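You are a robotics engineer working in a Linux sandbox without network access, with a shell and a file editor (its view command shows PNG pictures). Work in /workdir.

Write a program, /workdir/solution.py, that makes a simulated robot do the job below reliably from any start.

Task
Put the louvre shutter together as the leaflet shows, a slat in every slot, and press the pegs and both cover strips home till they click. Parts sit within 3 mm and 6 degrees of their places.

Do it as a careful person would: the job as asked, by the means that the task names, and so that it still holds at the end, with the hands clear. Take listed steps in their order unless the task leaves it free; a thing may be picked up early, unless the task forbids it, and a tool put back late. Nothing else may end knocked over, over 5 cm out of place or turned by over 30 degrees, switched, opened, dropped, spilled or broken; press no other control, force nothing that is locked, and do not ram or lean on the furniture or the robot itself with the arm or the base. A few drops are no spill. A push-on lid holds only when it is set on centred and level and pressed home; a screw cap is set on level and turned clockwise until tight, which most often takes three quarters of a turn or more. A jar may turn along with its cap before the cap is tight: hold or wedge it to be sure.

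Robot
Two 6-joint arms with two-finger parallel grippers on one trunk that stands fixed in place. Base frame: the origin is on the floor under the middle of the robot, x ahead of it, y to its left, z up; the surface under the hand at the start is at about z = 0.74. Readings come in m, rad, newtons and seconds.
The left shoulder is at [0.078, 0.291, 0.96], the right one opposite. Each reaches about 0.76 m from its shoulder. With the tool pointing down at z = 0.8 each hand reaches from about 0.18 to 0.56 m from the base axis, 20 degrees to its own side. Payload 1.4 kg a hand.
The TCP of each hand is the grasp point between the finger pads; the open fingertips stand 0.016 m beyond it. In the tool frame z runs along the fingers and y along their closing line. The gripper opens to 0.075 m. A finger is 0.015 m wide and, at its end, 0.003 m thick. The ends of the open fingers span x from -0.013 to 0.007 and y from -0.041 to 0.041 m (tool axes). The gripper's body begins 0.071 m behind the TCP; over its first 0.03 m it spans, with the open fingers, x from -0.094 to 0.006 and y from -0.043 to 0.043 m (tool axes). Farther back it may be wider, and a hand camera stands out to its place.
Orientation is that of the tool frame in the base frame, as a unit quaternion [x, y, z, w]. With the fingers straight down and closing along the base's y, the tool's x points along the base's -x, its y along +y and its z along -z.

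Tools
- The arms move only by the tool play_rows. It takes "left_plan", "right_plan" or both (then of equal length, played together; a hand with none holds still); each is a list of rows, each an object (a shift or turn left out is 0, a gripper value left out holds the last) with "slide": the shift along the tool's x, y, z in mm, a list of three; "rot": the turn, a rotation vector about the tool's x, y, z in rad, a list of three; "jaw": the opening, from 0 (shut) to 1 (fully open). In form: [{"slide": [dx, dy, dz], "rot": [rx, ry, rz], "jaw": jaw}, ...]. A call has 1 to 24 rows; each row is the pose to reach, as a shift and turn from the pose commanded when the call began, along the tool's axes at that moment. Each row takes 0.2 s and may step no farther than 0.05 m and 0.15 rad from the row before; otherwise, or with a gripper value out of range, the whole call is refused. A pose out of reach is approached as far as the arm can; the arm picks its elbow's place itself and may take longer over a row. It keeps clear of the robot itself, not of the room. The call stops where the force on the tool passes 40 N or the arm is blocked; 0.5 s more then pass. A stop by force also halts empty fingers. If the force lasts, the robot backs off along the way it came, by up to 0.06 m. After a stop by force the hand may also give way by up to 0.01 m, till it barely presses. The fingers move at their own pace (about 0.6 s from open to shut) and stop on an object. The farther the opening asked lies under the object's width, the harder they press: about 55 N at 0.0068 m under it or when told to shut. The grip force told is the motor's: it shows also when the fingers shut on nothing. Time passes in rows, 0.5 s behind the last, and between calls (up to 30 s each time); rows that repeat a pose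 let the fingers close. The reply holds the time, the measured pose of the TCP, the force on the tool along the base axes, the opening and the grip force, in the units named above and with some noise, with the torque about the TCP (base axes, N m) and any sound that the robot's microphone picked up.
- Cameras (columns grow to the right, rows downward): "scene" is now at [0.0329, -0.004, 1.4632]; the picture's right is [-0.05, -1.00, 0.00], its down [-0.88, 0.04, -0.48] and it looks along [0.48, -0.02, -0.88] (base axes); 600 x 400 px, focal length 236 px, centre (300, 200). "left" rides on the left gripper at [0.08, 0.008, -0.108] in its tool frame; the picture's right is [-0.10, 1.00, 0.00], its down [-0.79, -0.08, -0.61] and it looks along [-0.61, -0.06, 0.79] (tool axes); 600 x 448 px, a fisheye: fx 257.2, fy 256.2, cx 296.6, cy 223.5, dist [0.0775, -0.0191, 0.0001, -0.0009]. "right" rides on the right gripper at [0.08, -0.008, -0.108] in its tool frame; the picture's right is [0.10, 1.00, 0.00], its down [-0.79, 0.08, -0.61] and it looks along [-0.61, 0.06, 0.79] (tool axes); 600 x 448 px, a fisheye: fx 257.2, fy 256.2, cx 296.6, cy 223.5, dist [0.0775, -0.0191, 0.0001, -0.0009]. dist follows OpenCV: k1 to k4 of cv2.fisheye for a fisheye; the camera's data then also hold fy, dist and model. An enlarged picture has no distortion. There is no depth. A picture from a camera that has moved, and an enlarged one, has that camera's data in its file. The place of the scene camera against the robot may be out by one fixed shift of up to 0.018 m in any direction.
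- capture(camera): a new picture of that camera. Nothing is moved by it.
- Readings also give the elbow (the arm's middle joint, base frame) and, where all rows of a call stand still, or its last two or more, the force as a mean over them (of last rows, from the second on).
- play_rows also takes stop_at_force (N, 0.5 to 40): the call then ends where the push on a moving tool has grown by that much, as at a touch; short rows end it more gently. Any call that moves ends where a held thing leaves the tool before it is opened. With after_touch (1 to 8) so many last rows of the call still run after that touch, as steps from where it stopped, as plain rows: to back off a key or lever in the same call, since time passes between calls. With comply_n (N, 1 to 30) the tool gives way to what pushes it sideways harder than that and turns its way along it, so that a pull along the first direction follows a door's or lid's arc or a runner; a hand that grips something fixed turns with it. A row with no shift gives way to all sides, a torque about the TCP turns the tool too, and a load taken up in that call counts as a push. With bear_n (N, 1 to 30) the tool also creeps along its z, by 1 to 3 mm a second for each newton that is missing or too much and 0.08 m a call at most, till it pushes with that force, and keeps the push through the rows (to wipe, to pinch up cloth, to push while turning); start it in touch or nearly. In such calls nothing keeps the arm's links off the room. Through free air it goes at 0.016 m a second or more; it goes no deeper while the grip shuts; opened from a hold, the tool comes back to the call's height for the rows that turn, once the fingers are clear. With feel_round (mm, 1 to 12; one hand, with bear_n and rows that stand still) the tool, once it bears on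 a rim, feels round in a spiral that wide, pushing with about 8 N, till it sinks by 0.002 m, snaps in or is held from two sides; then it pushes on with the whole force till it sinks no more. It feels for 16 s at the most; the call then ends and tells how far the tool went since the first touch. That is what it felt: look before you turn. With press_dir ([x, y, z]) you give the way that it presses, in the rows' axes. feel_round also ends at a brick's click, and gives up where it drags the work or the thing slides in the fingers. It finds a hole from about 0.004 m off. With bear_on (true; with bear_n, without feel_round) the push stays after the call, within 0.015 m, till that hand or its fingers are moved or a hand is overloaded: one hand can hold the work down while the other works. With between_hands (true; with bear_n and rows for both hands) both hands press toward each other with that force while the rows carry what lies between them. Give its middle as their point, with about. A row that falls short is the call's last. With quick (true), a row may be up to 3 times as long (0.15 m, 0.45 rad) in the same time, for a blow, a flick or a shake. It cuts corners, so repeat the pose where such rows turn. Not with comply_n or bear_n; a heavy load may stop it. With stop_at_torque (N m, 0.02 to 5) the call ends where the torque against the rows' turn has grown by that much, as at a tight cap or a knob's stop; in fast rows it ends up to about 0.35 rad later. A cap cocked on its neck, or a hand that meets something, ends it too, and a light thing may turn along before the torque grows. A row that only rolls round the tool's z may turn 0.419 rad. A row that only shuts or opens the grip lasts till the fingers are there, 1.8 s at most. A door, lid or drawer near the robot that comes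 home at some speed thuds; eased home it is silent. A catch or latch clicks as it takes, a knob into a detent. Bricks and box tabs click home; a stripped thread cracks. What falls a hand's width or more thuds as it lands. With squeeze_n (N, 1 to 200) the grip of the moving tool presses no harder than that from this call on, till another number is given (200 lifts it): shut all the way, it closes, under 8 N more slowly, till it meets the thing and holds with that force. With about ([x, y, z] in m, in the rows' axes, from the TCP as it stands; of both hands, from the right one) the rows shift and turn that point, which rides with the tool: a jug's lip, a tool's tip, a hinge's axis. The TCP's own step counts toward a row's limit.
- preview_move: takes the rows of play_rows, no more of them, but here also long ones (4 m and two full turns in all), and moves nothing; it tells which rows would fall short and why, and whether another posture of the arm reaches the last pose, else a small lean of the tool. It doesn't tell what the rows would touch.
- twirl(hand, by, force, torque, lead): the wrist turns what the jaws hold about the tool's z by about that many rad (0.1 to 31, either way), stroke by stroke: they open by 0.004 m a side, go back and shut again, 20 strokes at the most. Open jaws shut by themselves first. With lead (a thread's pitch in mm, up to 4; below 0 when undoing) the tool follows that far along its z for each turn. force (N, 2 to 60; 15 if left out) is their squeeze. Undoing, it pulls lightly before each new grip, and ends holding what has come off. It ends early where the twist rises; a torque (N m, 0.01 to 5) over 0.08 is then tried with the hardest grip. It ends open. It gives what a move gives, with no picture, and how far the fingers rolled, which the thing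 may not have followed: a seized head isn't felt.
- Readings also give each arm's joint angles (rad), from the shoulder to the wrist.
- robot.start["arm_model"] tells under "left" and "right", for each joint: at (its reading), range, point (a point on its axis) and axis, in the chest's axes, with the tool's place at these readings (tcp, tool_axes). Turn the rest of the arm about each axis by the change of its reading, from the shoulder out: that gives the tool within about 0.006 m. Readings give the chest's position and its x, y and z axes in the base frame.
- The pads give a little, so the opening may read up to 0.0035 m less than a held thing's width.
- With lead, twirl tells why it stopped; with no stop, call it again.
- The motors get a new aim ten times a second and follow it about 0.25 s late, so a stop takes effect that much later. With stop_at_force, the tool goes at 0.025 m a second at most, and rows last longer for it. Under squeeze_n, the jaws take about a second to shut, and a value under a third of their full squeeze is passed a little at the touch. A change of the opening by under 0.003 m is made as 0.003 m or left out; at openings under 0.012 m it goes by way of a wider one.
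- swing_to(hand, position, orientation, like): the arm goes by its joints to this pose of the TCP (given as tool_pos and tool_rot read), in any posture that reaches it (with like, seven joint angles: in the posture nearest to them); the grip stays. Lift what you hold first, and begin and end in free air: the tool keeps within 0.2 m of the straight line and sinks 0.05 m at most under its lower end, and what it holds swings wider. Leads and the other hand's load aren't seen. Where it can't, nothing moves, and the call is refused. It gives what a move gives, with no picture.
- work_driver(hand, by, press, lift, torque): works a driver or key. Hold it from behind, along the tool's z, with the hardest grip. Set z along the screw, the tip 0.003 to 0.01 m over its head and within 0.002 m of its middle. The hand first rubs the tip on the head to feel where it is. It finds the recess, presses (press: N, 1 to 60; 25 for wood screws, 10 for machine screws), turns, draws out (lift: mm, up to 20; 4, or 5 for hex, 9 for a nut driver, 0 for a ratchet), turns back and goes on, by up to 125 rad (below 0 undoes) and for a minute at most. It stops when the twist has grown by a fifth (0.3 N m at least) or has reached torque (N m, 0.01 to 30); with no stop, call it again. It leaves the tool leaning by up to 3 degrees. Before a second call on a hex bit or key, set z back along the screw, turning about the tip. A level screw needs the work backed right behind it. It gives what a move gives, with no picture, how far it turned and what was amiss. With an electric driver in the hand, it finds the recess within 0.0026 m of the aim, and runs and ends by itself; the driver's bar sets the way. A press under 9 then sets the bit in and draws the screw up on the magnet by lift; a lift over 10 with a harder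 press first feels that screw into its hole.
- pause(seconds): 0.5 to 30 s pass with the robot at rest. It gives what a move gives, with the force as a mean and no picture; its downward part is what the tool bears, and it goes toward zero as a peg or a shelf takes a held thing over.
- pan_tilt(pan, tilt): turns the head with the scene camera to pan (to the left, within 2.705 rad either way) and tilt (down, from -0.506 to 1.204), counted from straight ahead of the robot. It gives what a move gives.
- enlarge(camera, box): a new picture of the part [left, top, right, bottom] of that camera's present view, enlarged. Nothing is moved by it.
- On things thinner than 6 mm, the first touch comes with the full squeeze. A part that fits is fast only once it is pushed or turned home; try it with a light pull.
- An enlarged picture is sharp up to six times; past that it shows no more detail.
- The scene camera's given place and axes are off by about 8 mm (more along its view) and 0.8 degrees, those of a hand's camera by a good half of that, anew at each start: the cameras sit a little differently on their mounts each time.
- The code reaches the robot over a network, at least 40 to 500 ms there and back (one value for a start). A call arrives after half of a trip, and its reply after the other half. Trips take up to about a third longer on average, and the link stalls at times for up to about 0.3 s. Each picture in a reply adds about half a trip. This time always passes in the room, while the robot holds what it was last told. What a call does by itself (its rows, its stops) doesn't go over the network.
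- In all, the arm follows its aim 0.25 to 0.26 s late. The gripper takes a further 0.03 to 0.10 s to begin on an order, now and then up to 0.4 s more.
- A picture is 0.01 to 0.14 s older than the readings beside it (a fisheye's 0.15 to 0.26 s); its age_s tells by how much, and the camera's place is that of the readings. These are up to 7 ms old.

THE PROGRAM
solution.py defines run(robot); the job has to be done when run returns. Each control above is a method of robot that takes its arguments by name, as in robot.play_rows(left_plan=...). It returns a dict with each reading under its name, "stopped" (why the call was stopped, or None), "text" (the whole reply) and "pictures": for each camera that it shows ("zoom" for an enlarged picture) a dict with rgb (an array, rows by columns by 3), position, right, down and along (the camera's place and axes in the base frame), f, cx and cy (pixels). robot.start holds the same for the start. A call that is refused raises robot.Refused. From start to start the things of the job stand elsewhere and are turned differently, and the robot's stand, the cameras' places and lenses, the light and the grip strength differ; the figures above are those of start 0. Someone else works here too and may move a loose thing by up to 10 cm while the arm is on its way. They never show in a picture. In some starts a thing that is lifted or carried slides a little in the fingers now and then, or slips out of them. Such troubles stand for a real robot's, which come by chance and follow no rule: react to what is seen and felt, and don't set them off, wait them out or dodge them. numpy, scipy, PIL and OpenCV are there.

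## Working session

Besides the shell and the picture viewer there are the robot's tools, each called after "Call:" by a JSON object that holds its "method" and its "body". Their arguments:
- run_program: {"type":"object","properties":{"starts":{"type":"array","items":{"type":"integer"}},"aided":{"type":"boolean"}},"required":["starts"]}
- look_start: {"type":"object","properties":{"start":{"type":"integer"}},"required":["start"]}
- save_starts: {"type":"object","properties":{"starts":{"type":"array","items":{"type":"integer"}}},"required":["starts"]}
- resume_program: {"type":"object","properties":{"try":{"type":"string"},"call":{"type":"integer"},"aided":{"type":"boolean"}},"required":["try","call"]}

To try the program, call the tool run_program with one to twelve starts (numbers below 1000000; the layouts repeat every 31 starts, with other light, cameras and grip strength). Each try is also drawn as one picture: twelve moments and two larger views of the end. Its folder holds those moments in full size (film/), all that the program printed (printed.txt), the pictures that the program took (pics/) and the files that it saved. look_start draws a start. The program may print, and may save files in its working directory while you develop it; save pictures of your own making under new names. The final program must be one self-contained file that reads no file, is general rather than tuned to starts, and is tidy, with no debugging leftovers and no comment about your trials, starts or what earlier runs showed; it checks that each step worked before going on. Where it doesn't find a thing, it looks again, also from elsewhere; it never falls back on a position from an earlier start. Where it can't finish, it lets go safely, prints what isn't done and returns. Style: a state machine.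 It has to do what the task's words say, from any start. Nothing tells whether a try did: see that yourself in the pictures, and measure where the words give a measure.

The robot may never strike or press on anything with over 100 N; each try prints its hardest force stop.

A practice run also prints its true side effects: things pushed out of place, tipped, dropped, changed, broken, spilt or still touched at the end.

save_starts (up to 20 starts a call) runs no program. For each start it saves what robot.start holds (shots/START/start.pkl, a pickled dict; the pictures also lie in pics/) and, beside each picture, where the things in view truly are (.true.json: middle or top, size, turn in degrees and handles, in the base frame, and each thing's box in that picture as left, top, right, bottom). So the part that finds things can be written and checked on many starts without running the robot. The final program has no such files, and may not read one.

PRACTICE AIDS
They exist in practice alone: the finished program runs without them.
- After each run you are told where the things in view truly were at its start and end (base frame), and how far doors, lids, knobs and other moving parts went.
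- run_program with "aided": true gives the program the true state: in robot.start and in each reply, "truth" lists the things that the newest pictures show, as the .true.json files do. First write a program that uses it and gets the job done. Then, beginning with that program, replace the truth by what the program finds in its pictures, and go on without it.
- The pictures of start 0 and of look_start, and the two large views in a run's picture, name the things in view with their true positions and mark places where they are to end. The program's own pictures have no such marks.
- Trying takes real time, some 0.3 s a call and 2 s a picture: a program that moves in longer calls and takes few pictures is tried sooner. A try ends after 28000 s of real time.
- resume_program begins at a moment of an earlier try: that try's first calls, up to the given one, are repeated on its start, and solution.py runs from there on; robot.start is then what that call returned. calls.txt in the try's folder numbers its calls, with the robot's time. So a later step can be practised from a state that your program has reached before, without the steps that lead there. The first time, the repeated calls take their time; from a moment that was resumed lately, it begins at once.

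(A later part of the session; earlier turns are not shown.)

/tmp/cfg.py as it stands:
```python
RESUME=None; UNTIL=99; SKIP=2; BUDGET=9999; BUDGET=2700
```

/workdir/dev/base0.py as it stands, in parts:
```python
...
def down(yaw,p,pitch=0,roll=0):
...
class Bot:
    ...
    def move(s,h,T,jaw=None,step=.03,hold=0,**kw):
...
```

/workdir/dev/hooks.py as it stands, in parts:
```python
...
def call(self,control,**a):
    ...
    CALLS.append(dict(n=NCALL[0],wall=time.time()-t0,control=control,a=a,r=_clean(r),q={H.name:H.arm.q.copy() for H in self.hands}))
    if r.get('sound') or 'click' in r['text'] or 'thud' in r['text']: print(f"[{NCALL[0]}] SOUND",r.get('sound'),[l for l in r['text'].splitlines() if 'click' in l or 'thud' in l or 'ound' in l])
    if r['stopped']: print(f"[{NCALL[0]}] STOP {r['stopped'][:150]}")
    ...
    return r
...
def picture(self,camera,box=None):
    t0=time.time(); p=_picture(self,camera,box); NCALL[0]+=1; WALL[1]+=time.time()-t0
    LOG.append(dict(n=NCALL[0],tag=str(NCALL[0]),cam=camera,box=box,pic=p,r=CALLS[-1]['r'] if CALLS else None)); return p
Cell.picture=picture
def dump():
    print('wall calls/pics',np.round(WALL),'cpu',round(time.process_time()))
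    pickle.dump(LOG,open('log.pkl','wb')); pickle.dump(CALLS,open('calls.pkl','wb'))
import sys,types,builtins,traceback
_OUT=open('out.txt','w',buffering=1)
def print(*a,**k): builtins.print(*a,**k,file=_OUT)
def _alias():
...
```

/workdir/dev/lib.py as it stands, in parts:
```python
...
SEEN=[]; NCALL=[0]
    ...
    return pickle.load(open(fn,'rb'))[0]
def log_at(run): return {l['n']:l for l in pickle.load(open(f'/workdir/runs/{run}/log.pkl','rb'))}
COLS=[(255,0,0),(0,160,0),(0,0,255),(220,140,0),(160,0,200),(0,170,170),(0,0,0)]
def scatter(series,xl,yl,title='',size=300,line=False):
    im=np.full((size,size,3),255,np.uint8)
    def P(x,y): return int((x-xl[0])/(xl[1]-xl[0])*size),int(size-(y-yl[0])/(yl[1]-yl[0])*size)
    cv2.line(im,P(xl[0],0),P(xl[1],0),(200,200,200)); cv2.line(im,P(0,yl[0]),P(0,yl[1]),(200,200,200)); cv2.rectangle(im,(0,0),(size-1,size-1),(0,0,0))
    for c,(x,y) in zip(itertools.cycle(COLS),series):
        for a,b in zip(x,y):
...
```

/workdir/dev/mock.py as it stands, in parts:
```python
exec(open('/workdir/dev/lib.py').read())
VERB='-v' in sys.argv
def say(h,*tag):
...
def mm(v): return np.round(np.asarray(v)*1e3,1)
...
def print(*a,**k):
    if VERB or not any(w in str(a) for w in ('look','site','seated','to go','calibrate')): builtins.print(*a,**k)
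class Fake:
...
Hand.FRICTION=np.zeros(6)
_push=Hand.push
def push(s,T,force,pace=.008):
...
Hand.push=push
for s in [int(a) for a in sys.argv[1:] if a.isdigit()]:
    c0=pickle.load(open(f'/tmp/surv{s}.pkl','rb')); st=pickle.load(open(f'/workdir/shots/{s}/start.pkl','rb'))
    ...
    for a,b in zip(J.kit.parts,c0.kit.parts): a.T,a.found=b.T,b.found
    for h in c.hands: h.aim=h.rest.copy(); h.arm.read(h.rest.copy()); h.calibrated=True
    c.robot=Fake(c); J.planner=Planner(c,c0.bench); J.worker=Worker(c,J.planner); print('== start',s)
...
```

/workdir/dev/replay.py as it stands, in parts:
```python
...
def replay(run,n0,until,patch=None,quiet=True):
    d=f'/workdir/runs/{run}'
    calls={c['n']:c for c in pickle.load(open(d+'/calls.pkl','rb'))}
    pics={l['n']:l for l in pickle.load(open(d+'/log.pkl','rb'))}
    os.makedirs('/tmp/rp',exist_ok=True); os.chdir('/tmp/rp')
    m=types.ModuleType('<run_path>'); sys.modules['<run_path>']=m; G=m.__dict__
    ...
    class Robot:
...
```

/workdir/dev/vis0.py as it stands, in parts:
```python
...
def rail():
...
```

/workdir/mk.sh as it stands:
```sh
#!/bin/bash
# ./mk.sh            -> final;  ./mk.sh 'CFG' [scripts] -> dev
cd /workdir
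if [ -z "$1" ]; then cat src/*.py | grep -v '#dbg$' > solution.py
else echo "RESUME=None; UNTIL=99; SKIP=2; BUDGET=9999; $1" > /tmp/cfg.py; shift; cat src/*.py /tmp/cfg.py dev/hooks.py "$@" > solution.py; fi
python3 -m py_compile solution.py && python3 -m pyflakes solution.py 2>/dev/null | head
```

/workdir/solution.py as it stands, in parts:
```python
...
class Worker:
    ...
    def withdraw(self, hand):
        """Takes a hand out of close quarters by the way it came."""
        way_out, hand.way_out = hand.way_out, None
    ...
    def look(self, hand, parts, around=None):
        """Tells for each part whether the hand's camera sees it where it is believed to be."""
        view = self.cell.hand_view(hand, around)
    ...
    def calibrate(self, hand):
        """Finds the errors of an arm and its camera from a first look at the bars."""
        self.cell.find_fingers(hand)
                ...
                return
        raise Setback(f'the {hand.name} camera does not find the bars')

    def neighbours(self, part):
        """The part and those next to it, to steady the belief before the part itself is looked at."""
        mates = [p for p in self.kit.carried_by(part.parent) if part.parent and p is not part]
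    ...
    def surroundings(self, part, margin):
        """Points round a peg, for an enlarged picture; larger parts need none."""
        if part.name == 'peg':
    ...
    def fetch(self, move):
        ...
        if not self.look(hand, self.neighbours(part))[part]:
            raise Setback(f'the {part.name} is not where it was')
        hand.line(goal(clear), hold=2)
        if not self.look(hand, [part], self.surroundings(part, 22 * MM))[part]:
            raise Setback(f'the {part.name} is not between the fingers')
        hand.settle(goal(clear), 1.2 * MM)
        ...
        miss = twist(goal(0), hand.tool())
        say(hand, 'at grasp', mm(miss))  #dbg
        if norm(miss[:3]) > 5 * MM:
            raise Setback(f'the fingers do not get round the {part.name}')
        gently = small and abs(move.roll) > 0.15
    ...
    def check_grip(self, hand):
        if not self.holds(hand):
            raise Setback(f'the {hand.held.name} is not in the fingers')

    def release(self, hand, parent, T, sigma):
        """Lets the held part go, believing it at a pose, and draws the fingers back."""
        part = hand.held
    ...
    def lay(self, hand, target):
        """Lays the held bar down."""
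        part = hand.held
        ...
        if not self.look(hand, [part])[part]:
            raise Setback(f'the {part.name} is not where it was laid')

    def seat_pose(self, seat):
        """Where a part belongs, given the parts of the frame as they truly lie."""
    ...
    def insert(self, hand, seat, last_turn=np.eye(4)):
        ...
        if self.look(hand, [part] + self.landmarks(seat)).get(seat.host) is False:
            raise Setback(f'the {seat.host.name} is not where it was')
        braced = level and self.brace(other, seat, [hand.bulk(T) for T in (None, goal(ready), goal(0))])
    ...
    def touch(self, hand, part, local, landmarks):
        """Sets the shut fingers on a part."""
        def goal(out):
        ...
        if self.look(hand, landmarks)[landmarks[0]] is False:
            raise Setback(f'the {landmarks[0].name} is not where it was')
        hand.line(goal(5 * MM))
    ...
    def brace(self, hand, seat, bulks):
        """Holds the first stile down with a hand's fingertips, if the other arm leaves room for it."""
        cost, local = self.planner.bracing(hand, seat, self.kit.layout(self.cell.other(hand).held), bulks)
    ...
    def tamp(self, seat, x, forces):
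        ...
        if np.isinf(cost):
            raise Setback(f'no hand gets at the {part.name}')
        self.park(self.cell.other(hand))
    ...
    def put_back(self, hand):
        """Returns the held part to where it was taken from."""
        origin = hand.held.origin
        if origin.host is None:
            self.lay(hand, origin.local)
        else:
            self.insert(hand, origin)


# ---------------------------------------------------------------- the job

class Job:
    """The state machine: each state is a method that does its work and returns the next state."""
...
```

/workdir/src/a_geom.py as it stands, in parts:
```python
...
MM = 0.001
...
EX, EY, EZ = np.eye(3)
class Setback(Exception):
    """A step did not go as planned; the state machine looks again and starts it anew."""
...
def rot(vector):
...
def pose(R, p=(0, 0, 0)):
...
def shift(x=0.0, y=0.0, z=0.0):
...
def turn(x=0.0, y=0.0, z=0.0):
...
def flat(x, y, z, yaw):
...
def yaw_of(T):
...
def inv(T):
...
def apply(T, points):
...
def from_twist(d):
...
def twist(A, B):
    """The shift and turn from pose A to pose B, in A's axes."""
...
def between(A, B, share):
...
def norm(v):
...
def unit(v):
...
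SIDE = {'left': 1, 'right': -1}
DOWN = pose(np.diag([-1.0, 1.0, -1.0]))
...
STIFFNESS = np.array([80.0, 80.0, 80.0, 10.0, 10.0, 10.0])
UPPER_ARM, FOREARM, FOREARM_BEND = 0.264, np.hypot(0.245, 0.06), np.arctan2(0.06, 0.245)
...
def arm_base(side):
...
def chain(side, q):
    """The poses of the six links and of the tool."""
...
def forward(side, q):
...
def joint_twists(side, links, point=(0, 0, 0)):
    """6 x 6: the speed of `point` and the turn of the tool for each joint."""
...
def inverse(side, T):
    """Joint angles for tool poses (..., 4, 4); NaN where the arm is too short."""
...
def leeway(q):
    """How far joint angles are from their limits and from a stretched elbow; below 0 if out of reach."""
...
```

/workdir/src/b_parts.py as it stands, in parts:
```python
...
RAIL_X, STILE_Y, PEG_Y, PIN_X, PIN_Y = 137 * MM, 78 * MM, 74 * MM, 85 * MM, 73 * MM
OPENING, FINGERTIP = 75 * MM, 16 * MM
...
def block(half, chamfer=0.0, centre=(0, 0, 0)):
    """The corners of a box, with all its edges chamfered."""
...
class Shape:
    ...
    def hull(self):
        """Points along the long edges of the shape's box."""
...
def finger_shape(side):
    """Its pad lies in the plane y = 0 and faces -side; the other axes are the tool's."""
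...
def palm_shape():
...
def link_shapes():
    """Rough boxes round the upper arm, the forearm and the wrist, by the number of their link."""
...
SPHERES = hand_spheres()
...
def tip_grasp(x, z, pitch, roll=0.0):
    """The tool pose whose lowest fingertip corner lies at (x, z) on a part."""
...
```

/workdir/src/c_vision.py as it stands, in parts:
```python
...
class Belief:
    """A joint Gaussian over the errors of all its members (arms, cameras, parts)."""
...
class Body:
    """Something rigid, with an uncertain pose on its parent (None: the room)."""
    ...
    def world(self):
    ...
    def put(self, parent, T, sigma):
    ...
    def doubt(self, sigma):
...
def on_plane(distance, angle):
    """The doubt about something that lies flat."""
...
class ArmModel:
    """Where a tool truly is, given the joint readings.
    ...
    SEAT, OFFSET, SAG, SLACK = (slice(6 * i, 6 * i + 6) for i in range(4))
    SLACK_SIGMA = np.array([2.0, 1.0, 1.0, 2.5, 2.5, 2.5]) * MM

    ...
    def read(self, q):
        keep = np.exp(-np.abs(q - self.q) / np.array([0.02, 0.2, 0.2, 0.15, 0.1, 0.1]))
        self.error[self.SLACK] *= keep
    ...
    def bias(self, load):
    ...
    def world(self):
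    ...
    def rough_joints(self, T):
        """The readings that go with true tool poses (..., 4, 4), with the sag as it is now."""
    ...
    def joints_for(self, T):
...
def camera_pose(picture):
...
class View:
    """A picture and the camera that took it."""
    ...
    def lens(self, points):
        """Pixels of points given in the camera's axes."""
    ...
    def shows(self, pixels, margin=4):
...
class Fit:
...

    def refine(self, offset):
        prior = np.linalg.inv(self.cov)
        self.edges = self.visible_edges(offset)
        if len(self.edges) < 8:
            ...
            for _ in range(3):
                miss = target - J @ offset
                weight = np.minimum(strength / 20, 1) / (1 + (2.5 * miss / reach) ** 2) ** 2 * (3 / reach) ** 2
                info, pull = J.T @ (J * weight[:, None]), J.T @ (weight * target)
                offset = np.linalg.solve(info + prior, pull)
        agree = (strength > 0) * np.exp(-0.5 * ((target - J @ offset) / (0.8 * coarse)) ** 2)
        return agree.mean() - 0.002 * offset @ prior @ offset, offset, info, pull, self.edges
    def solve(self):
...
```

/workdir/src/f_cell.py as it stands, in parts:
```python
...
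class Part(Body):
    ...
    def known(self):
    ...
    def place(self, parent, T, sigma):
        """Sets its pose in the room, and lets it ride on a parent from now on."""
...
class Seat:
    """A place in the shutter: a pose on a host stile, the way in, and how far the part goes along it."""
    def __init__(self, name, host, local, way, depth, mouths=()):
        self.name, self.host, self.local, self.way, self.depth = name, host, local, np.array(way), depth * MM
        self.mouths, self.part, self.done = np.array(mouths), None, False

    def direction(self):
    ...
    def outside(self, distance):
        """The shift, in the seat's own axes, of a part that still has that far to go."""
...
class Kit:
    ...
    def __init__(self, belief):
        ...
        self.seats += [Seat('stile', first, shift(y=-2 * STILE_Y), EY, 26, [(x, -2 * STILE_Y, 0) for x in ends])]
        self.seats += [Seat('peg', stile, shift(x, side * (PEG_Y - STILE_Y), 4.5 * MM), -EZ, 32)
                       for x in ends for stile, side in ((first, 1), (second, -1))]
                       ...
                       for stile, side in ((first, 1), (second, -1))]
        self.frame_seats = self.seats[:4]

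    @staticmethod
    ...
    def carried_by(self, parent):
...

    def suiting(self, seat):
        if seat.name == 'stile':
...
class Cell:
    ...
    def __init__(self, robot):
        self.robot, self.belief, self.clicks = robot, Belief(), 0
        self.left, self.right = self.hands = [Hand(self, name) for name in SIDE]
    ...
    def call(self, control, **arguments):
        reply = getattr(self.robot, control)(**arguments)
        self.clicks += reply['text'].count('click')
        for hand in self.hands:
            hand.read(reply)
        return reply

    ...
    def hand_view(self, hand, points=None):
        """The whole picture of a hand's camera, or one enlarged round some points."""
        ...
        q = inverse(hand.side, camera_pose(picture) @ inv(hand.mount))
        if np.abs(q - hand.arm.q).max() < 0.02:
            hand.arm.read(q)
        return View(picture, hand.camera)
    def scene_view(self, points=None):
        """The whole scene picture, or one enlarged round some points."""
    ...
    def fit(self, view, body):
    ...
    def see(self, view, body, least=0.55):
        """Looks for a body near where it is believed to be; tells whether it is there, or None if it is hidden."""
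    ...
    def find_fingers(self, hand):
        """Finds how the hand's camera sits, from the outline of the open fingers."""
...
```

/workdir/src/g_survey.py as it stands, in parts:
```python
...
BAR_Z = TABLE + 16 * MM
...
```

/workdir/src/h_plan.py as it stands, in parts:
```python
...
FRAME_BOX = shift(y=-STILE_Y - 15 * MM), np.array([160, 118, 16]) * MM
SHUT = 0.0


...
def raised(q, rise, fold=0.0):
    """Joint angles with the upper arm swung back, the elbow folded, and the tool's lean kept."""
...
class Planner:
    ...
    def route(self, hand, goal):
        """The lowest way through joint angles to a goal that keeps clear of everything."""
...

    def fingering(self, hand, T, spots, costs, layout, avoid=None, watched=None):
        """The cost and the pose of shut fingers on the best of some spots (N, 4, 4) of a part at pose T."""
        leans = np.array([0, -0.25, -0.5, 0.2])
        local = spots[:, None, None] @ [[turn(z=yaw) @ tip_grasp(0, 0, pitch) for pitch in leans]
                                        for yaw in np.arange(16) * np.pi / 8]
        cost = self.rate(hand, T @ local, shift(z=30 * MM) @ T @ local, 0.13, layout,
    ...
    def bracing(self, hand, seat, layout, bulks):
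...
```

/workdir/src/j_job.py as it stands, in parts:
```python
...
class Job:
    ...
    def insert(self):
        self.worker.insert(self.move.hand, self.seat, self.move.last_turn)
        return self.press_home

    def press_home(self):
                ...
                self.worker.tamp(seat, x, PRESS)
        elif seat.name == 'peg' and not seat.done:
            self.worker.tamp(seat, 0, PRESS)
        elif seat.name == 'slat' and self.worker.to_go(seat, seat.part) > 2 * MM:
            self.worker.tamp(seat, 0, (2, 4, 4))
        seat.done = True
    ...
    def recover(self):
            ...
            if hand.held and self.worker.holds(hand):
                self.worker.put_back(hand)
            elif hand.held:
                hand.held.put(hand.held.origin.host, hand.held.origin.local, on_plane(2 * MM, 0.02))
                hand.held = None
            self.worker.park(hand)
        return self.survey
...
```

```bash
cd /workdir; cp -r src /tmp/src_v1; cat > src/e_hand.py <<'E'


# ---------------------------------------------------------------- the hands

def tool_down(yaw, position, pitch=0.0):
    """Fingers down, the camera toward the robot at yaw 0; a pitch above 0 lifts the camera."""
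    return flat(*position, yaw) @ DOWN @ turn(y=pitch)


class Hand:
    """An arm with its gripper and camera; it takes true poses and works against its joints' friction."""
    FINGERS, PALM, LINKS = {s: finger_shape(s) for s in (-1, 1)}, palm_shape(), link_shapes()
    FRICTION = np.array([5.3, 4.7, 2.0, 3.0, 4.8, 3.5]) * MM
    FLEX = np.array([0.216, 0.054, 0.012, 0.025, 0.127, 0.07])
    BACKLASH = np.array([2.1, 0, 0, 0, 0, 0]) * MM
    MOST_YIELD, ARMS_APART = 0.18, 38 * MM

    def __init__(self, cell, name):
        self.cell, self.name, self.side = cell, name, SIDE[name]
        start = cell.robot.start
        self.aim = self.motors = self.motors_of(start)
        self.arm = ArmModel(cell.belief, self.side, self.aim)
        self.mount = inv(forward(self.side, self.aim)) @ camera_pose(start['pictures'][name])
        self.camera = Body(cell.belief, self.mount, np.array([5, 5, 5, 8, 8, 8]) * MM, self.arm)
        self.view = View(start['pictures'][name], self.camera)
        self.lag, self.drag, self.backlash = np.zeros((3, 6))
        self.calibrated = self.adrift = False
        self.held = self.way_out = None
        self.rest = inverse(self.side, tool_down(0, (0.19, 0.3 * self.side, 1.0), -0.15))
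        self.rest[0] = 0.0 if name == 'left' else -1.0
        self.read(start)

    def motors_of(self, reply):
        """The joint readings, refined by the finer reading of the tool's place."""
        q = np.delete(reply[self.name + '_joint angles'], 2)
        links = chain(self.side, q)
        J = joint_twists(self.side, links, links[-1][:3, 3])[:3]
        return q + J.T @ np.linalg.solve(J @ J.T + 0.01 * np.eye(3), reply[self.name + '_tool_pos'] - links[-1][:3, 3])

    def sense(self, motors):
        """The links stay behind their motors by backlash, and by flex under the motors' torque."""
        self.backlash = np.clip(self.backlash + 0.8 * (motors - self.motors), -self.BACKLASH, self.BACKLASH)
        self.motors = motors
        self.arm.read(motors - self.FLEX * (self.aim - motors) - self.backlash)

    def read(self, reply):
        self.sense(self.motors_of(reply))
        self.width, self.force = reply[self.name + '_grip_width'], np.array(reply[self.name + '_force'])

    def tool(self):
        return self.arm.world()

    def solids(self):
        """Shapes and poses of everything on this arm that can hide something."""
        T = self.tool()
        return ([(shape, T @ shift(y=s * self.width / 2)) for s, shape in self.FINGERS.items()]
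                + [(self.PALM, T)] + [(shape, self.arm.links[i]) for i, shape in self.LINKS.items()])

    def spheres(self, T, q, opening):
        """Centres (N, spheres, 3) and radii of spheres round the hand and the arm, for N poses."""
        local = SPHERES[:, :3] + np.multiply.outer(np.broadcast_to(opening, len(T)), np.outer(SPHERES[:, 4], EY) / 2)
        hand = local @ T[:, :3, :3].transpose(0, 2, 1) + T[:, None, :3, 3]
        q = q + self.arm.bias(self.arm.load)
        out = np.stack([np.cos(q[:, 0]), -self.side * np.sin(q[:, 0]), 0 * q[:, 0]], -1)
        upper, fore = (out * np.sin(a)[:, None] + EZ * np.cos(a)[:, None]
                       for a in (q[:, 1], q[:, 1] + q[:, 2] - FOREARM_BEND))
        elbow = arm_base(self.side) + 0.02 * out + UPPER_ARM * upper
        arm = np.stack([elbow - 0.09 * upper] + [elbow + FOREARM * fore * k / 3 for k in range(4)], 1)
        return np.concatenate([hand, apply(self.arm.seat(), arm)], 1), np.r_[SPHERES[:, 3], [0.062] * 5]

    def bulk(self, T=None):
        """Centres and radii of spheres that the other arm has to keep out of, now or at another pose."""
        T = self.tool() if T is None else T
        centres, radii = self.spheres(T[None], self.arm.rough_joints(T[None]), self.width)
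        load = apply(T @ self.held.T, self.held.shape.hull()) if self.held else np.zeros((0, 3))
        return np.vstack([centres[0], load]), np.r_[radii + self.ARMS_APART, [15 * MM] * len(load)]

    def would_see(self, T, points):
        """The share of some points that the camera has in view, above the gripper, at tool poses (..., 4, 4)."""
        cameras = T @ self.mount
        pixels = self.view.lens((points - cameras[..., None, :3, 3]) @ cameras[..., :3, :3])
        return (self.view.shows(pixels, 30) & (pixels[..., 1] < 0.68 * self.view.size[1])).mean(-1)

    def play(self, aims, jaw=None, step=35 * MM, hold=1, **options):
        """Runs the motors' aim through joint angles; tells whether it got through unstopped."""
        path = []
        for a, b in zip([self.aim] + list(aims), aims):
            for count in itertools.count(1):
                part = [a + (b - a) * i / count for i in range(count + 1)]
                poses = [forward(self.side, q) for q in part]
                moves = np.array([twist(A, B) for A, B in zip(poses, poses[1:])])
                if norm(moves[:, :3]).max() <= step and norm(moves[:, 3:]).max() <= min(0.14, 8 * step):
                    break
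            path += part[1:]
        jaw_row = 2 * len(path) // 3
        path += path[-1:] * hold
        for first in range(0, len(path), 24):
            part, origin = path[first:first + 24], forward(self.side, self.aim)
            moves = [twist(origin, forward(self.side, q)) for q in part]
            rows = [{'slide': (d[:3] / MM).tolist(), 'rot': d[3:].tolist()} for d in moves]
            if jaw is not None and first <= jaw_row < first + 24:
                rows[jaw_row - first]['jaw'] = float(np.clip(jaw / OPENING, 0, 1))
            reply = self.cell.call('play_rows', **{self.name + '_plan': rows}, **options)
            ended = bool(reply['stopped']) or 'out of reach' in reply['text']
            self.aim = self.aim_shown(reply) if ended else part[-1]
            self.adrift |= ended
            for hand in self.cell.hands:
                hand.read(reply)
            if ended:
                return False
        return True

    def aim_shown(self, reply):
        """Where the motors aim after a call that ended early, by their readings and the force they bear."""
        motors, force = self.motors_of(reply), np.array(reply[self.name + '_force'])
        return motors + self.lag + (self.give(-force) if norm(force) > 4 else self.give(self.weight() * EZ))

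    def weight(self):
        return self.held.weight if self.held else 0.0

    def give(self, force):
        """How far the soft joints yield to a force on the tool."""
        return force @ joint_twists(self.side, self.arm.links, self.tool()[:3, 3])[:3] / STIFFNESS * (1 + self.FLEX)

    def drive(self, goals, force=0 * EZ, **how):
        """Goes through joint readings, aiming ahead for friction and load, and beyond for a push."""
        if self.adrift and norm(self.force) < 4:
            self.aim = self.arm.q + self.lag + self.give(self.weight() * EZ) + self.FRICTION * self.drag
            self.adrift = False
        give, aims = self.give(force + self.weight() * EZ), []
        give *= self.MOST_YIELD / max(np.abs(give).max(), self.MOST_YIELD)
        for goal, last in zip(goals, [self.arm.q] + goals):
            self.drag = np.clip(self.drag + (goal - last) / 0.001, -1, 1)
            aims.append(goal + self.lag + give + self.FRICTION * self.drag)
        return self.play(aims, **how)

    def go(self, goals, learn=0.85, **how):
        """Goes through joint readings in the open, and learns how far the joints stay behind there."""
        if not self.drive(goals, **how):
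            raise Setback(f'the {self.name} hand was stopped on its way')
        behind = (goals[-1] - self.arm.q) * (np.abs(self.drag) > 0.9)
        self.lag = np.clip(self.lag + learn * behind, -0.05, 0.05)
        self.adrift |= learn > 0 and np.abs(behind).max() > 0.06

    def straight(self, poses, pace):
        """Joint readings along straight lines through some poses."""
        goals = []
        for A, B in zip([self.tool()] + list(poses), poses):
            d = twist(A, B)
            count = int(np.ceil(max(norm(d[:3]) / pace, norm(d[3:]) / 0.1, 1)))
            goals += [self.arm.joints_for(between(A, B, (i + 1) / count)) for i in range(count)]
        return goals

    def line(self, *poses, pace=10 * MM, learn=0.5, **how):
        self.go(self.straight(poses, pace), learn, step=pace + 6 * MM, **how)

    def push(self, T, force):
        """Aims so far beyond a pose that the soft joints push with that force when held there."""
        return self.drive([self.arm.joints_for(T)], force, step=8 * MM)

    def relax(self):
        """Takes the push off."""
        self.drag = np.zeros(6)
        self.drive([self.arm.q], step=15 * MM)

    def grip(self, opening, squeeze=200):
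        return self.play([self.aim], jaw=opening, hold=2, squeeze_n=squeeze)
E
python3 - <<'E'
import re
def sub(fn,a,b,n=1):
    s=open(fn).read(); assert s.count(a)>=1,(fn,a); open(fn,'w').write(s.replace(a,b) if n==0 else s.replace(a,b,n))
f='src/f_cell.py'
sub(f,"self.robot, self.belief, self.clicks = robot, Belief(), 0","self.robot, self.belief, self.snaps = robot, Belief(), 0")
sub(f,"""        self.clicks += reply['text'].count('click')
        for hand in self.hands:
            hand.read(reply)
""","""        self.snaps += len(re.findall('snap|click', str(reply.get('heard'))))
""")
sub(f,"""        if np.abs(q - hand.arm.q).max() < 0.02:
            hand.arm.read(q)""","""        if np.abs(q - hand.motors).max() < 0.02:
            hand.sense(q)""")
sub(f,"4.5 * MM), -EZ, 32)","8 * MM), -EZ, 28.5)")
sub(f,"self.mouths, self.part, self.done = np.array(mouths), None, False","self.mouths, self.part, self.done, self.snaps = np.array(mouths), None, False, 0")
f='src/c_vision.py'
sub(f,"SLACK_SIGMA = np.array([2.0, 1.0, 1.0, 2.5, 2.5, 2.5]) * MM","SLACK_SIGMA = np.array([1.3, 1.0, 1.0, 2.5, 2.2, 2.5]) * MM")
sub(f,"np.array([0.02, 0.2, 0.2, 0.15, 0.1, 0.1])","np.array([0.04, 0.2, 0.2, 0.15, 0.1, 0.1])")
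sub(f,"""    def refine(self, offset):
        prior = np.linalg.inv(self.cov)""","""    def refine(self, offset):
        \"\"\"Fits the offset, along with how much too fat the picture shows the body.\"\"\"
        prior, fat = np.linalg.inv(self.cov), 0.0""")
sub(f,"""                miss = target - J @ offset
                weight = np.minimum(strength / 20, 1) / (1 + (2.5 * miss / reach) ** 2) ** 2 * (3 / reach) ** 2
                info, pull = J.T @ (J * weight[:, None]), J.T @ (weight * target)
                offset = np.linalg.solve(info + prior, pull)
        agree = (strength > 0) * np.exp(-0.5 * ((target - J @ offset) / (0.8 * coarse)) ** 2)""","""                miss = target - J @ offset - fat
                weight = np.minimum(strength / 20, 1) / (1 + (2.5 * miss / reach) ** 2) ** 2 * (3 / reach) ** 2
                share = weight / (weight.sum() + 4 / coarse ** 2)
                spare = (J - share @ J).T * weight
                info, pull = spare @ J, spare @ target
                offset = np.linalg.solve(info + prior, pull)
                fat = np.clip(share @ (target - J @ offset), -coarse, coarse)
        agree = (strength > 0) * np.exp(-0.5 * ((target - J @ offset - fat / 2) / (0.8 * coarse)) ** 2)""")
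E
cat > src/i_work.py <<'E'


# ---------------------------------------------------------------- the hands' skills

HOVER = 0.07
PRESS = (16, 22, 28, 34)
SHOVED = on_plane(3 * MM, 0.02)


class Worker:
    """Takes, carries and presses parts, looking with the hand's camera before each fine move."""

    def __init__(self, cell, planner):
        self.cell, self.kit, self.planner = cell, cell.kit, planner

    def travel(self, hand, goal, jaw=None):
        hand.go(self.planner.route(hand, goal), jaw=jaw, hold=2)

    def hover(self, hand, T, jaw=None):
        self.travel(hand, raised(hand.arm.joints_for(T), HOVER), jaw)

    def park(self, hand):
        if np.abs(hand.arm.q - hand.rest).max() > 0.1:
            self.travel(hand, hand.rest)

    def withdraw(self, hand):
        """Takes a hand out of close quarters by the way it came."""
        way_out, hand.way_out = hand.way_out, None
        if way_out:
            hand.relax()
            hand.line(*way_out, learn=0, hold=2)

    def look(self, hand, parts, around=None):
        """Tells for each part whether the hand's camera sees it where it is believed to be."""
        view = self.cell.hand_view(hand, around)
        SEEN.clear()  #dbg
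        seen = {part: self.cell.see(view, part) for part in parts}
        print(NCALL[0], hand.name[0], 'look', *SEEN)  #dbg
        return seen

    def calibrate(self, hand):
        """Finds the errors of an arm and its camera from a first look at the bars."""
        self.cell.find_fingers(hand)
        bars = [bar for bar in self.kit.bars if bar.known()]
        for y in (0.1, 0.2, 0.0):
            self.travel(hand, hand.arm.joints_for(tool_down(0, (0.42, y * hand.side, 0.88))))
            view = self.cell.hand_view(hand)
            fits = sorted((self.cell.fit(view, bar) for bar in bars), key=lambda fit: -fit.score * fit.count ** 0.5)
            SEEN.clear()  #dbg
            seen = [self.cell.see(view, fit.body, 0.6) for fit in fits if fit.count > 30]
            print(NCALL[0], 'calibrate', *SEEN)  #dbg
            hand.calibrated = seen.count(True) > 1
            if hand.calibrated:
                return
        raise Setback(f'the {hand.name} camera does not find the bars')

    def neighbours(self, part):
        """The part and those next to it, to steady the belief before the part itself is looked at."""
        mates = [p for p in self.kit.carried_by(part.parent) if part.parent and p is not part]
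        mates.sort(key=lambda p: norm((p.world() - part.world())[:3, 3]))
        return [part.parent] * (part.parent is self.kit.holder) + [part] + mates[:2]

    def landmarks(self, seat):
        """What shows where a seat is."""
        if seat.host not in self.kit.bars:
            return [seat.host] * bool(seat.host.shape.pieces) + self.kit.carried_by(seat.host)[:3]
        return sorted((part for part in self.kit.bars if part.seat), key=lambda part: part is not seat.host)

    @staticmethod
    def surroundings(part, margin):
        """Points round a peg, for an enlarged picture; larger parts need none."""
        if part.name == 'peg':
            return apply(part.world(), block(part.shape.half + margin * np.array([1, 1, 0.3])))
        return None

    def fetch(self, move):
        hand, part, small = move.hand, move.part, move.part not in self.kit.bars

        def goal(out):
            return part.world() @ move.first_turn @ move.taken @ shift(z=-out)

        clear = (17 if small else 31) * MM
        self.hover(hand, goal(clear), move.opening)
        if not self.look(hand, self.neighbours(part))[part]:
            raise Setback(f'the {part.name} is not where it was')
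        hand.line(goal(clear + 7 * MM), goal(clear), hold=2)
        if not self.look(hand, [part], self.surroundings(part, 22 * MM))[part]:
            raise Setback(f'the {part.name} is not between the fingers')
        hand.way_out = [goal(clear)]
        hand.line(goal(clear - 2 * MM), goal(0), pace=6 * MM, learn=0)
        miss = twist(goal(0), hand.tool())
        say(hand, 'at grasp', mm(miss))  #dbg
        if norm(miss[:3]) > 5 * MM:
            raise Setback(f'the fingers do not get round the {part.name}')
        gently = small and abs(move.roll) > 0.15
        hand.grip(SHUT, 2 if gently else 200)
        part.origin = Seat(part.name, part.parent, part.T @ move.first_turn, -EZ, 12)
        sigma = np.array([1.2, 0.3, 0.8 + 10 * abs(move.roll), 8, 15, 5]) * MM
        part.put(hand.arm, inv(move.held @ from_twist(miss * (1, 0, 1, 0, 1, 0))), sigma)
        hand.held, hand.way_out = part, None
        hand.line(shift(z=26 * MM) @ hand.tool(), pace=7 * MM)
        if gently:
            hand.grip(SHUT)
        self.check_grip(hand)
        if part.name == 'strip':
            self.look(hand, [part])

    def holds(self, hand):
        return -3.5 * MM < hand.width - 2 * hand.held.shape.half[1] < 2 * MM

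    def check_grip(self, hand):
        if not self.holds(hand):
            raise Setback(f'the {hand.held.name} is not in the fingers')

    def release(self, hand, parent, T, sigma):
        """Lets the held part go, believing it at a pose, and draws the fingers back."""
        part = hand.held
        hand.relax()
        part.place(parent, T, sigma)
        hand.held = hand.way_out = None
        hand.grip(2 * part.shape.half[1] + (7 if part.name == 'slat' else 12) * MM)
        hand.line(hand.tool() @ shift(z=-(36 if part in self.kit.bars else 20) * MM), learn=0, hold=2)

    def lay(self, hand, target):
        """Lays the held bar down."""
        part = hand.held

        def goal(up):
            return shift(z=up) @ target @ inv(part.T)

        self.hover(hand, goal(20 * MM))
        self.check_grip(hand)
        part.doubt(Fitting.SLIP)
        self.look(hand, [part])
        hand.line(goal(15 * MM), goal(6 * MM))
        hand.line(goal(0), pace=4 * MM, force=-(1.5 + part.weight) * EZ, learn=0)
        say(hand, 'laid', mm(twist(goal(0), hand.tool())))  #dbg
        T = part.world()
        self.release(hand, None, flat(*T[:2, 3], target[2, 3], yaw_of(T)), SHOVED)
        if not self.look(hand, [part])[part]:
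            raise Setback(f'the {part.name} is not where it was laid')

    def touch(self, hand, part, local, landmarks):
        """Sets the shut fingers on a part."""
        def goal(out):
            return part.world() @ local @ shift(z=-out)

        self.hover(hand, goal(12 * MM), SHUT)
        if self.look(hand, landmarks)[landmarks[0]] is False:
            raise Setback(f'the {landmarks[0].name} is not where it was')
        hand.line(goal(14 * MM), goal(6 * MM))
        hand.way_out = [goal(22 * MM)]
        hand.line(goal(4 * MM), goal(-3 * MM), pace=4 * MM, learn=0)

    def brace(self, hand, seat, bulks):
        """Holds the first stile down with a hand's fingertips, if the other arm leaves room for it."""
        cost, local = self.planner.bracing(hand, seat, self.kit.layout(self.cell.other(hand).held), bulks)
        print('brace', round(cost, 1), mm(local[:3, 3]))  #dbg
        if np.isfinite(cost):
            self.touch(hand, seat.host, local, self.landmarks(seat))
            hand.push(hand.tool(), -22 * EZ)
            say(hand, 'braced', mm(twist(seat.host.world() @ local, hand.tool())))  #dbg
            seat.host.doubt(on_plane(1.5 * MM, 0.008))
        return bool(np.isfinite(cost))

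    def tamp(self, seat, x, forces):
        """Presses on a part with the fingertips, ever harder till it snaps; tells how far it then stands out."""
        part, layout, snaps = seat.part, self.kit.layout(), self.cell.snaps
        spot = shift(x, 0, part.shape.half[2])
        yaws = (0, np.pi) if part.name == 'slat' else ALL_ROUND
        options = [(*self.planner.fingering(hand, part.world(), spot[None], np.zeros(1), layout, yaws=yaws), hand)
                   for hand in self.cell.hands]
        cost, local, hand = min(options, key=lambda option: option[0])
        if np.isinf(cost):
            raise Setback(f'no hand gets at the {part.name}')
        self.park(self.cell.other(hand))
        self.touch(hand, part, local, self.landmarks(seat) + [part])
        home = self.kit.seat_pose(seat) @ seat.turn @ local

        def proud():
            return (apply(home, FINGERTIP * EZ) - apply(hand.tool(), FINGERTIP * EZ)) @ seat.direction()

        for force in forces:
            if self.cell.snaps == snaps:
                hand.push(shift(*(3 * MM - proud()) * seat.direction()) @ home, force * seat.direction())
                say(hand, 'tamped', force, mm(proud()), mm(twist(home, hand.tool())))  #dbg
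        seat.snaps += self.cell.snaps - snaps
        left = proud()
        self.withdraw(hand)
        part.doubt(np.array([0, 0, 4 * MM, 0, 0.02 * (part.name != 'peg'), 0]))
        self.look(hand, self.landmarks(seat) + [part])
        print('   to go', mm(self.kit.to_go(seat, part)))  #dbg
        return left


class Fitting:
    """Brings the part that a hand holds into a seat."""
    SLIP = np.array([2.5, 0, 1.0, 0, 25, 0]) * MM
    LIGHT_PUSH = {'rail': 4, 'stile': 5, 'slat': 2.5, 'peg': 4, 'strip': 4}
    BITE = {'rail': 6 * MM, 'stile': 6 * MM, 'slat': 7 * MM, 'peg': 6 * MM, 'strip': 4 * MM}
    PROBES = np.array([0, 0, 1.8, -1.8, 3, -3]) * MM

    def __init__(self, worker, hand, seat, last_turn):
        self.worker, self.kit, self.cell, self.hand, self.seat = worker, worker.kit, worker.cell, hand, seat
        self.part, seat.turn, self.eyes = hand.held, last_turn, [hand]
        self.base = seat.host.parent or seat.host
        self.level, self.in_shutter = self.part in self.kit.bars, self.base in self.kit.bars
        self.bias, self.braced, self.entered = np.zeros(3), False, False

    def goal(self, out):
        """The tool's pose with the part that far out; a slight lean is let be, as mending it stirs up friction."""
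        part, seat = self.part, self.seat
        T = shift(*self.bias) @ self.kit.seat_pose(seat, self.entered) @ seat.outside(out) @ seat.turn
        most = np.array([0.012, 0.01, min(0.25 * MM / part.shape.half[0], 0.012)])
        lean, foot = np.clip(twist(T, part.world())[3:], -most, most), shift(z=-part.shape.half[2])
        return T @ foot @ turn(*lean) @ inv(foot) @ inv(part.T)

    def to_go(self):
        return self.kit.to_go(self.seat, self.part)

    def look(self):
        for eye in self.eyes:
            self.worker.look(eye, [self.part] + self.worker.landmarks(self.seat),
                             self.worker.surroundings(self.part, 35 * MM))

    def arrive(self):
        hand, seat, worker = self.hand, self.seat, self.worker
        worker.hover(hand, shift(z=25 * MM * self.level) @ self.goal(seat.depth + 8 * MM))
        worker.check_grip(hand)
        self.part.doubt(self.SLIP)
        if worker.look(hand, [self.part] + worker.landmarks(seat)).get(seat.host) is False:
            raise Setback(f'the {seat.host.name} is not where it was')
        if self.level:
            other = self.cell.other(hand)
            bulks = [hand.bulk(T) for T in (None, self.goal(seat.depth), self.goal(0))]
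            self.braced = worker.brace(other, seat, bulks)
            self.eyes += [other] * self.braced
            hand.line(shift(z=8 * MM) @ self.goal(seat.depth + 11 * MM))

    def slide(self, until, most):
        """Slides the part on, pushing as hard as it needs up to a limit; tells whether it got there.

        Bars slide on the bench, which brings them to the height of their mates.
        """
        hand, way = self.hand, self.seat.direction()
        bearing = (1 + self.part.weight) * self.level
        stiffness, force, stride = 1 / (hand.give(way) ** 2 @ STIFFNESS), 0.3 * bearing, 15 * MM
        for _ in range(12):
            before = self.to_go()
            if before < until + MM:
                return True
            aim = max(before - stride, until - MM)
            hand.line(self.goal(before - MM), self.goal(aim), force=force * way - bearing * EZ, pace=4 * MM, learn=0)
            after = self.to_go()
            say(hand, 'slide', round(force, 1), mm(after), mm(twist(self.goal(after), hand.tool())))  #dbg
            if force >= most and before - after < MM:
                break
            force = np.clip(force + max(stiffness * (after - aim), 1.2 * (before - after < MM)), 0, most)
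            stride = np.clip(2 * (before - after), 3 * MM, 15 * MM) if force < most else 4 * MM
        return self.to_go() < until + MM

    def enter(self):
        """Tries the seat's mouth; where the part meets the rim, it looks, backs off and tries a little aside."""
        hand, seat, name = self.hand, self.seat, self.part.name
        ready = seat.depth + 4 * MM
        ramp = unit(np.cross(np.cross(-EZ, seat.direction()), seat.direction())) * (name == 'slat')
        for probe in self.PROBES:
            along = unit(np.cross(hand.tool()[:3, 1], seat.direction()))
            self.bias = probe * along * (not self.level) - 0.8 * MM * ramp
            hand.line(self.goal(ready + 7 * MM), self.goal(ready), pace=7 * MM, learn=0.5 * (not self.level), hold=2)
            self.look()
            say(hand, 'ready', mm(twist(self.goal(ready), hand.tool())))  #dbg
            hand.way_out = [self.goal(ready), shift(z=25 * MM) @ self.goal(ready)]
            if not self.slide(max(seat.depth - self.BITE[name] - 2 * MM, 3 * MM), self.LIGHT_PUSH[name]) or self.level:
                self.base.doubt(SHOVED)
                self.look()
            self.entered = self.to_go() < seat.depth - self.BITE[name]
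            if self.entered:
                return
            self.worker.check_grip(hand)
            hand.line(self.goal(ready + 4 * MM), learn=0)
            self.base.doubt(SHOVED / 2)
            self.part.doubt(self.SLIP / 2)
        raise Setback(f'the {name} does not enter its seat')

    def send_home(self):
        """Pushes the part as far as the fingers can take it; beside a rail they cannot follow a slat."""
        hand, seat, name, way = self.hand, self.seat, self.part.name, self.seat.direction()
        snaps, self.bias = self.cell.snaps, self.bias / 2
        short = {'peg': 4 * MM, 'strip': 3 * MM, 'slat': 21 * MM * (seat is self.kit.slat_seats[-1])}.get(name, 0.0)
        self.slide(short * self.in_shutter, 7 if self.braced else self.LIGHT_PUSH[name] + 1)
        if self.level:
            self.base.doubt(SHOVED)
            self.look()
            hand.push(self.goal(0), (8 if self.braced else 0.5) * way - self.part.weight * EZ)
            say(hand, 'squared', mm(twist(self.goal(0), hand.tool())))  #dbg
        for force in PRESS[:3] if name == 'peg' and self.in_shutter else ():
            if self.cell.snaps == snaps:
                hand.push(self.goal(max(self.to_go() - 3 * MM, 0)), force * way)
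                say(hand, 'pressed', force, mm(self.to_go()), mm(twist(self.goal(0), hand.tool())))  #dbg
        seat.snaps = self.cell.snaps - snaps

    def let_go(self):
        """Leaves the part in its seat; tells how far it still had to go."""
        hand, seat, part, worker = self.hand, self.seat, self.part, self.worker
        left = max(self.to_go(), 0)
        if self.braced:
            hand.relax()
            worker.withdraw(self.eyes[1])
        if self.in_shutter:
            seat.part, part.seat = part, seat
        sigma = np.abs(seat.outside(3 * MM + left / 2)[:3, 3]) + 0.6 * MM
        worker.release(hand, seat.host, self.kit.seat_pose(seat) @ seat.outside(left) @ seat.turn,
                       np.r_[sigma, 0.005, 0.005, 0.012])
        self.base.doubt(on_plane(2 * MM, 0.01))
        seen = [worker.look(eye, worker.landmarks(seat) + [part] * (not self.level))[part] for eye in self.eyes]
        print('   seated', part.name, mm(left), mm(twist(seat.host.world() @ seat.local @ seat.turn, part.world())))  #dbg
        return left, seen
E
python3 - <<'E'
def sub(fn,a,b,n=1):
    s=open(fn).read(); assert s.count(a)>=1,(fn,a); open(fn,'w').write(s.replace(a,b) if n==0 else s.replace(a,b,n))
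f='src/f_cell.py'
sub(f,"self.mouths, self.part, self.done, self.snaps = np.array(mouths), None, False, 0","self.mouths, self.part, self.turn, self.done, self.snaps = np.array(mouths), None, np.eye(4), False, 0")
sub(f,"        self.frame_seats = self.seats[:4]\n","        self.frame_seats, self.slat_seats = self.seats[:4], self.seats[8:17]\n")
sub(f,"""    def suiting(self, seat):""","""    def seat_pose(self, seat, square=True):
        \"\"\"Where a part belongs, given the frame as it truly lies; the second stile may follow askew rails.\"\"\"
        first, second = self.stiles
        T = seat.host.world() @ seat.local
        if seat is self.frame_seats[3] and not square:
            tips = [apply(inv(T) @ rail.world(), [(s * 86 * MM, 0, 0) for s in (-1, 1)]) for rail in self.rails]
            return T @ shift(np.mean([ends[ends[:, 1].argmin(), 0] for ends in tips]))
        if seat in self.slat_seats:
            other = second.world() @ shift(y=2 * STILE_Y) @ seat.local
            skew = (inv(first.world()) @ second.world())[0, 3] / (2 * STILE_Y)
            return pose(rot((0, 0, skew)) @ T[:3, :3], (T + other)[:3, 3] / 2)
        return T

    def to_go(self, seat, part):
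        \"\"\"How far the hindmost end of a part still has to go into a seat.\"\"\"
        span = {'stile': RAIL_X, 'slat': 60 * MM, 'strip': PIN_X}.get(part.name, 0)
        ends = apply(part.world(), [(s * span, 0, 0) for s in (-1, 1)])
        return ((self.seat_pose(seat)[:3, 3] - ends) @ seat.direction()).max()

    def suiting(self, seat):""")
f='src/h_plan.py'
sub(f,"SHUT = 0.0\n","SHUT, ALL_ROUND = 0.0, np.arange(16) * np.pi / 8\n")
sub(f,"layout, avoid=None, watched=None):","layout, avoid=None, watched=None, yaws=ALL_ROUND):")
sub(f,"""[[turn(z=yaw) @ tip_grasp(0, 0, pitch) for pitch in leans]
                                        for yaw in np.arange(16) * np.pi / 8]""","""[[turn(z=yaw) @ tip_grasp(0, 0, pitch) for pitch in leans] for yaw in yaws]""")
f='src/j_job.py'
sub(f,"""        self.worker.insert(self.move.hand, self.seat, self.move.last_turn)
        return self.press_home
""","""        fitting = Fitting(self.worker, self.move.hand, self.seat, self.move.last_turn)
        fitting.arrive()
        fitting.enter()
        fitting.send_home()
        self.left, seen = fitting.let_go()
        return self.press_home
""")
sub(f,"""        elif seat.name == 'peg' and not seat.done:
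            self.worker.tamp(seat, 0, PRESS)
        elif seat.name == 'slat' and self.worker.to_go(seat, seat.part) > 2 * MM:
            self.worker.tamp(seat, 0, (2, 4, 4))""","""        elif seat.name == 'peg' and not seat.snaps:
            self.worker.tamp(seat, 0, PRESS)
        elif seat.name == 'slat' and self.left > 2.5 * MM:
            self.worker.tamp(seat, 0, (2, 3, 4, 4))""")
sub(f,"""                self.worker.put_back(hand)
""","""                origin = hand.held.origin
                if origin.host is None:
                    self.worker.lay(hand, origin.local)
                else:
                    fitting = Fitting(self.worker, hand, origin, np.eye(4))
                    fitting.arrive()
                    fitting.enter()
                    fitting.send_home()
                    fitting.let_go()
""")
sub(f,"""            elif hand.held:
""","""            elif hand.held:
                on_drop(self, hand)  #dbg
            if hand.held:
""")
E
python3 - <<'E'
s=open('/workdir/dev/hooks.py').read()
s=s.replace("""    if r.get('sound') or 'click' in r['text'] or 'thud' in r['text']: print(f"[{NCALL[0]}] SOUND",r.get('sound'),[l for l in r['text'].splitlines() if 'click' in l or 'thud' in l or 'ound' in l])""","""    if r.get('heard'): print(f"[{NCALL[0]}] SOUND",r.get('heard'))""")
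s=s.replace("""    LOG.append(dict(n=NCALL[0],tag=str(NCALL[0]),cam=camera,box=box,pic=p,r=CALLS[-1]['r'] if CALLS else None)); return p""","""    pickle.dump(dict(n=NCALL[0],tag=str(NCALL[0]),cam=camera,box=box,pic=p,r=CALLS[-1]['r'] if CALLS else None),_LOG); _LOG.flush(); return p""")
s=s.replace("pickle.dump(LOG,open('log.pkl','wb')); ","")
s=s.replace("_OUT=open('out.txt','w',buffering=1)","_OUT=open('out.txt','w',buffering=1); _LOG=open('logs.pkl','wb')")
s+='''
def on_drop(j,hand):
    part,c,w=hand.held,j.cell,j.worker; P=part.world()
    print('DROP',part.name,mm(P[:3,3]))
    hand.held=None; part.put(None,P,on_plane(.002,.02)); part.found=False; w.park(hand); w.park(c.other(hand))
    at=np.r_[P[:2,3],BAR_Z]; views=[c.scene_view(at+block((.15,.15,.02)))]
    truth=[getattr(c.robot,'capture')(camera='scene').get('truth')]; NCALL[0]+=1
    try:
        w.travel(hand,hand.arm.joints_for(tool_down(0,at+(0,0,.11))),OPENING); views.append(c.hand_view(hand)); w.park(hand)
    except Setback as e: print(e)
    _alias(); r=c.robot; c.robot=None; pickle.dump((j,part,views,truth),open(f'drop_{NCALL[0]}.pkl','wb')); c.robot=r
    if part.origin.host is not None:
        part.put(part.origin.host,part.origin.local,on_plane(.002,.02)); part.found=c.see(views[0],part,.7)
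        print('back in place',part.found)
        if not part.found:
            part.put(None,shift(2,2,0),on_plane(.002,.02)); part.grasps=None; part.name='lost'; j.seat.done=True; print('SKIPPED',j.seat.name)
'''
open('/workdir/dev/hooks.py','w').write(s)
s=open('/workdir/dev/lib.py').read()
s=s.replace("def log_at(run): return {l['n']:l for l in pickle.load(open(f'/workdir/runs/{run}/log.pkl','rb'))}","""def log_at(run):
    import os
    if os.path.exists(f'/workdir/runs/{run}/log.pkl'): return {l['n']:l for l in pickle.load(open(f'/workdir/runs/{run}/log.pkl','rb'))}
    f=open(f'/workdir/runs/{run}/logs.pkl','rb'); o={}
    while True:
        try: l=pickle.load(f); o[l['n']]=l
        except EOFError: return o""")
open('/workdir/dev/lib.py','w').write(s)
s=open('/workdir/dev/replay.py').read()
s=s.replace("    pics={l['n']:l for l in pickle.load(open(d+'/log.pkl','rb'))}\n","""    pics={}; f=open(d+'/logs.pkl','rb')
    while True:
        try: l=pickle.load(f); pics[l['n']]=l
        except EOFError: break
""")
open('/workdir/dev/replay.py','w').write(s)
s=open('/workdir/dev/mock.py').read()
a=s.index('_push=Hand.push'); b=s.index('for s in [int(a)')
s=s[:a]+'''Hand.FLEX=Hand.BACKLASH=np.zeros(6)
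_drive=Hand.drive
def drive(s,goals,force=0*EZ,**how):
    give=s.give(force); give*=s.MOST_YIELD/max(np.abs(give).max(),s.MOST_YIELD); q=goals[-1]+give
    if leeway(q)<0: print('PUSH LIMIT',s.name,force.round(1),q)
    return _drive(s,goals,-s.weight()*EZ,**how)
Hand.drive=drive
'''+s[b:]
s=s.replace("h.aim=h.rest.copy();","h.aim=h.motors=h.rest.copy();")
open('/workdir/dev/mock.py','w').write(s)
E
./mk.sh 'BUDGET=2700'; ls /tmp/surv*.pkl | wc -l; time python3 dev/mock.py 7 2>&1 | tail -32
```

```text
20
== start 7
seat 0 t=0 n=0 right stile True 1.2 roll 0.0 [0. 0. 8.] pitch -0.0
seat 1 t=21 n=11 left rail True 3.3 roll 0.2 [-40.    0.   11.8] pitch -0.64
brace 0.9 [-25.2   4.5  32. ]
seat 2 t=70 n=34 right rail True 1.3 roll 0.0 [-20.   0.   8.] pitch -0.0
brace 0.9 [25.2  4.5 32. ]
seat 3 t=115 n=57 right stile True 2.2 roll 0.0 [-30.   0.   8.] pitch -0.25
brace 1.2 [ 3.3  8.3 33.6]
seat 4 t=164 n=80 right peg True 0.9 roll 0 [ 0.5  0.  28.5] pitch -0.0
seat 5 t=220 n=107 right peg True 1.4 roll 0 [-3.   0.  29.8] pitch -0.34
seat 6 t=277 n=134 right peg True 0.7 roll 0 [ 0.5  0.  28.5] pitch -0.0
seat 7 t=324 n=159 right peg True 0.8 roll 0 [ 0.5  0.  28.5] pitch -0.0
seat 8 t=363 n=183 left slat True 1.3 roll 0.0 [ 0.5  0.  21. ] pitch -0.0
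seat 9 t=395 n=197 left slat True 1.3 roll 0.0 [ 0.5  0.  21. ] pitch -0.0
seat 10 t=424 n=210 left slat True 1.2 roll 0.0 [ 0.5  0.  21. ] pitch -0.0
seat 11 t=453 n=223 left slat True 1.2 roll 0.0 [ 0.5  0.  21. ] pitch -0.0
seat 12 t=482 n=236 left slat True 1.3 roll 0.0 [ 0.5  0.  21. ] pitch -0.0
seat 13 t=511 n=249 left slat True 1.4 roll 0.0 [ 0.5  0.  21. ] pitch -0.0
seat 14 t=540 n=262 left slat True 1.5 roll 0.0 [ 0.5  0.  21. ] pitch -0.0
seat 15 t=570 n=275 left slat True 1.6 roll 0.0 [ 0.5  0.  21. ] pitch -0.0
seat 16 t=599 n=288 left slat True 2.0 roll -0.1 [ 0.5  0.  21. ] pitch -0.0
seat 17 t=639 n=309 left strip True 2.2 roll 0 [-4.6  0.  15.1] pitch -0.48
seat 18 t=701 n=339 left strip True 2.5 roll 0 [-88.    0.   14.8] pitch -0.34
real	1m0.523s
user	0m50.087s
sys	0m9.798s
```

```bash
cd /workdir; ./mk.sh 'BUDGET=3000'
```

```text
(no output)
```

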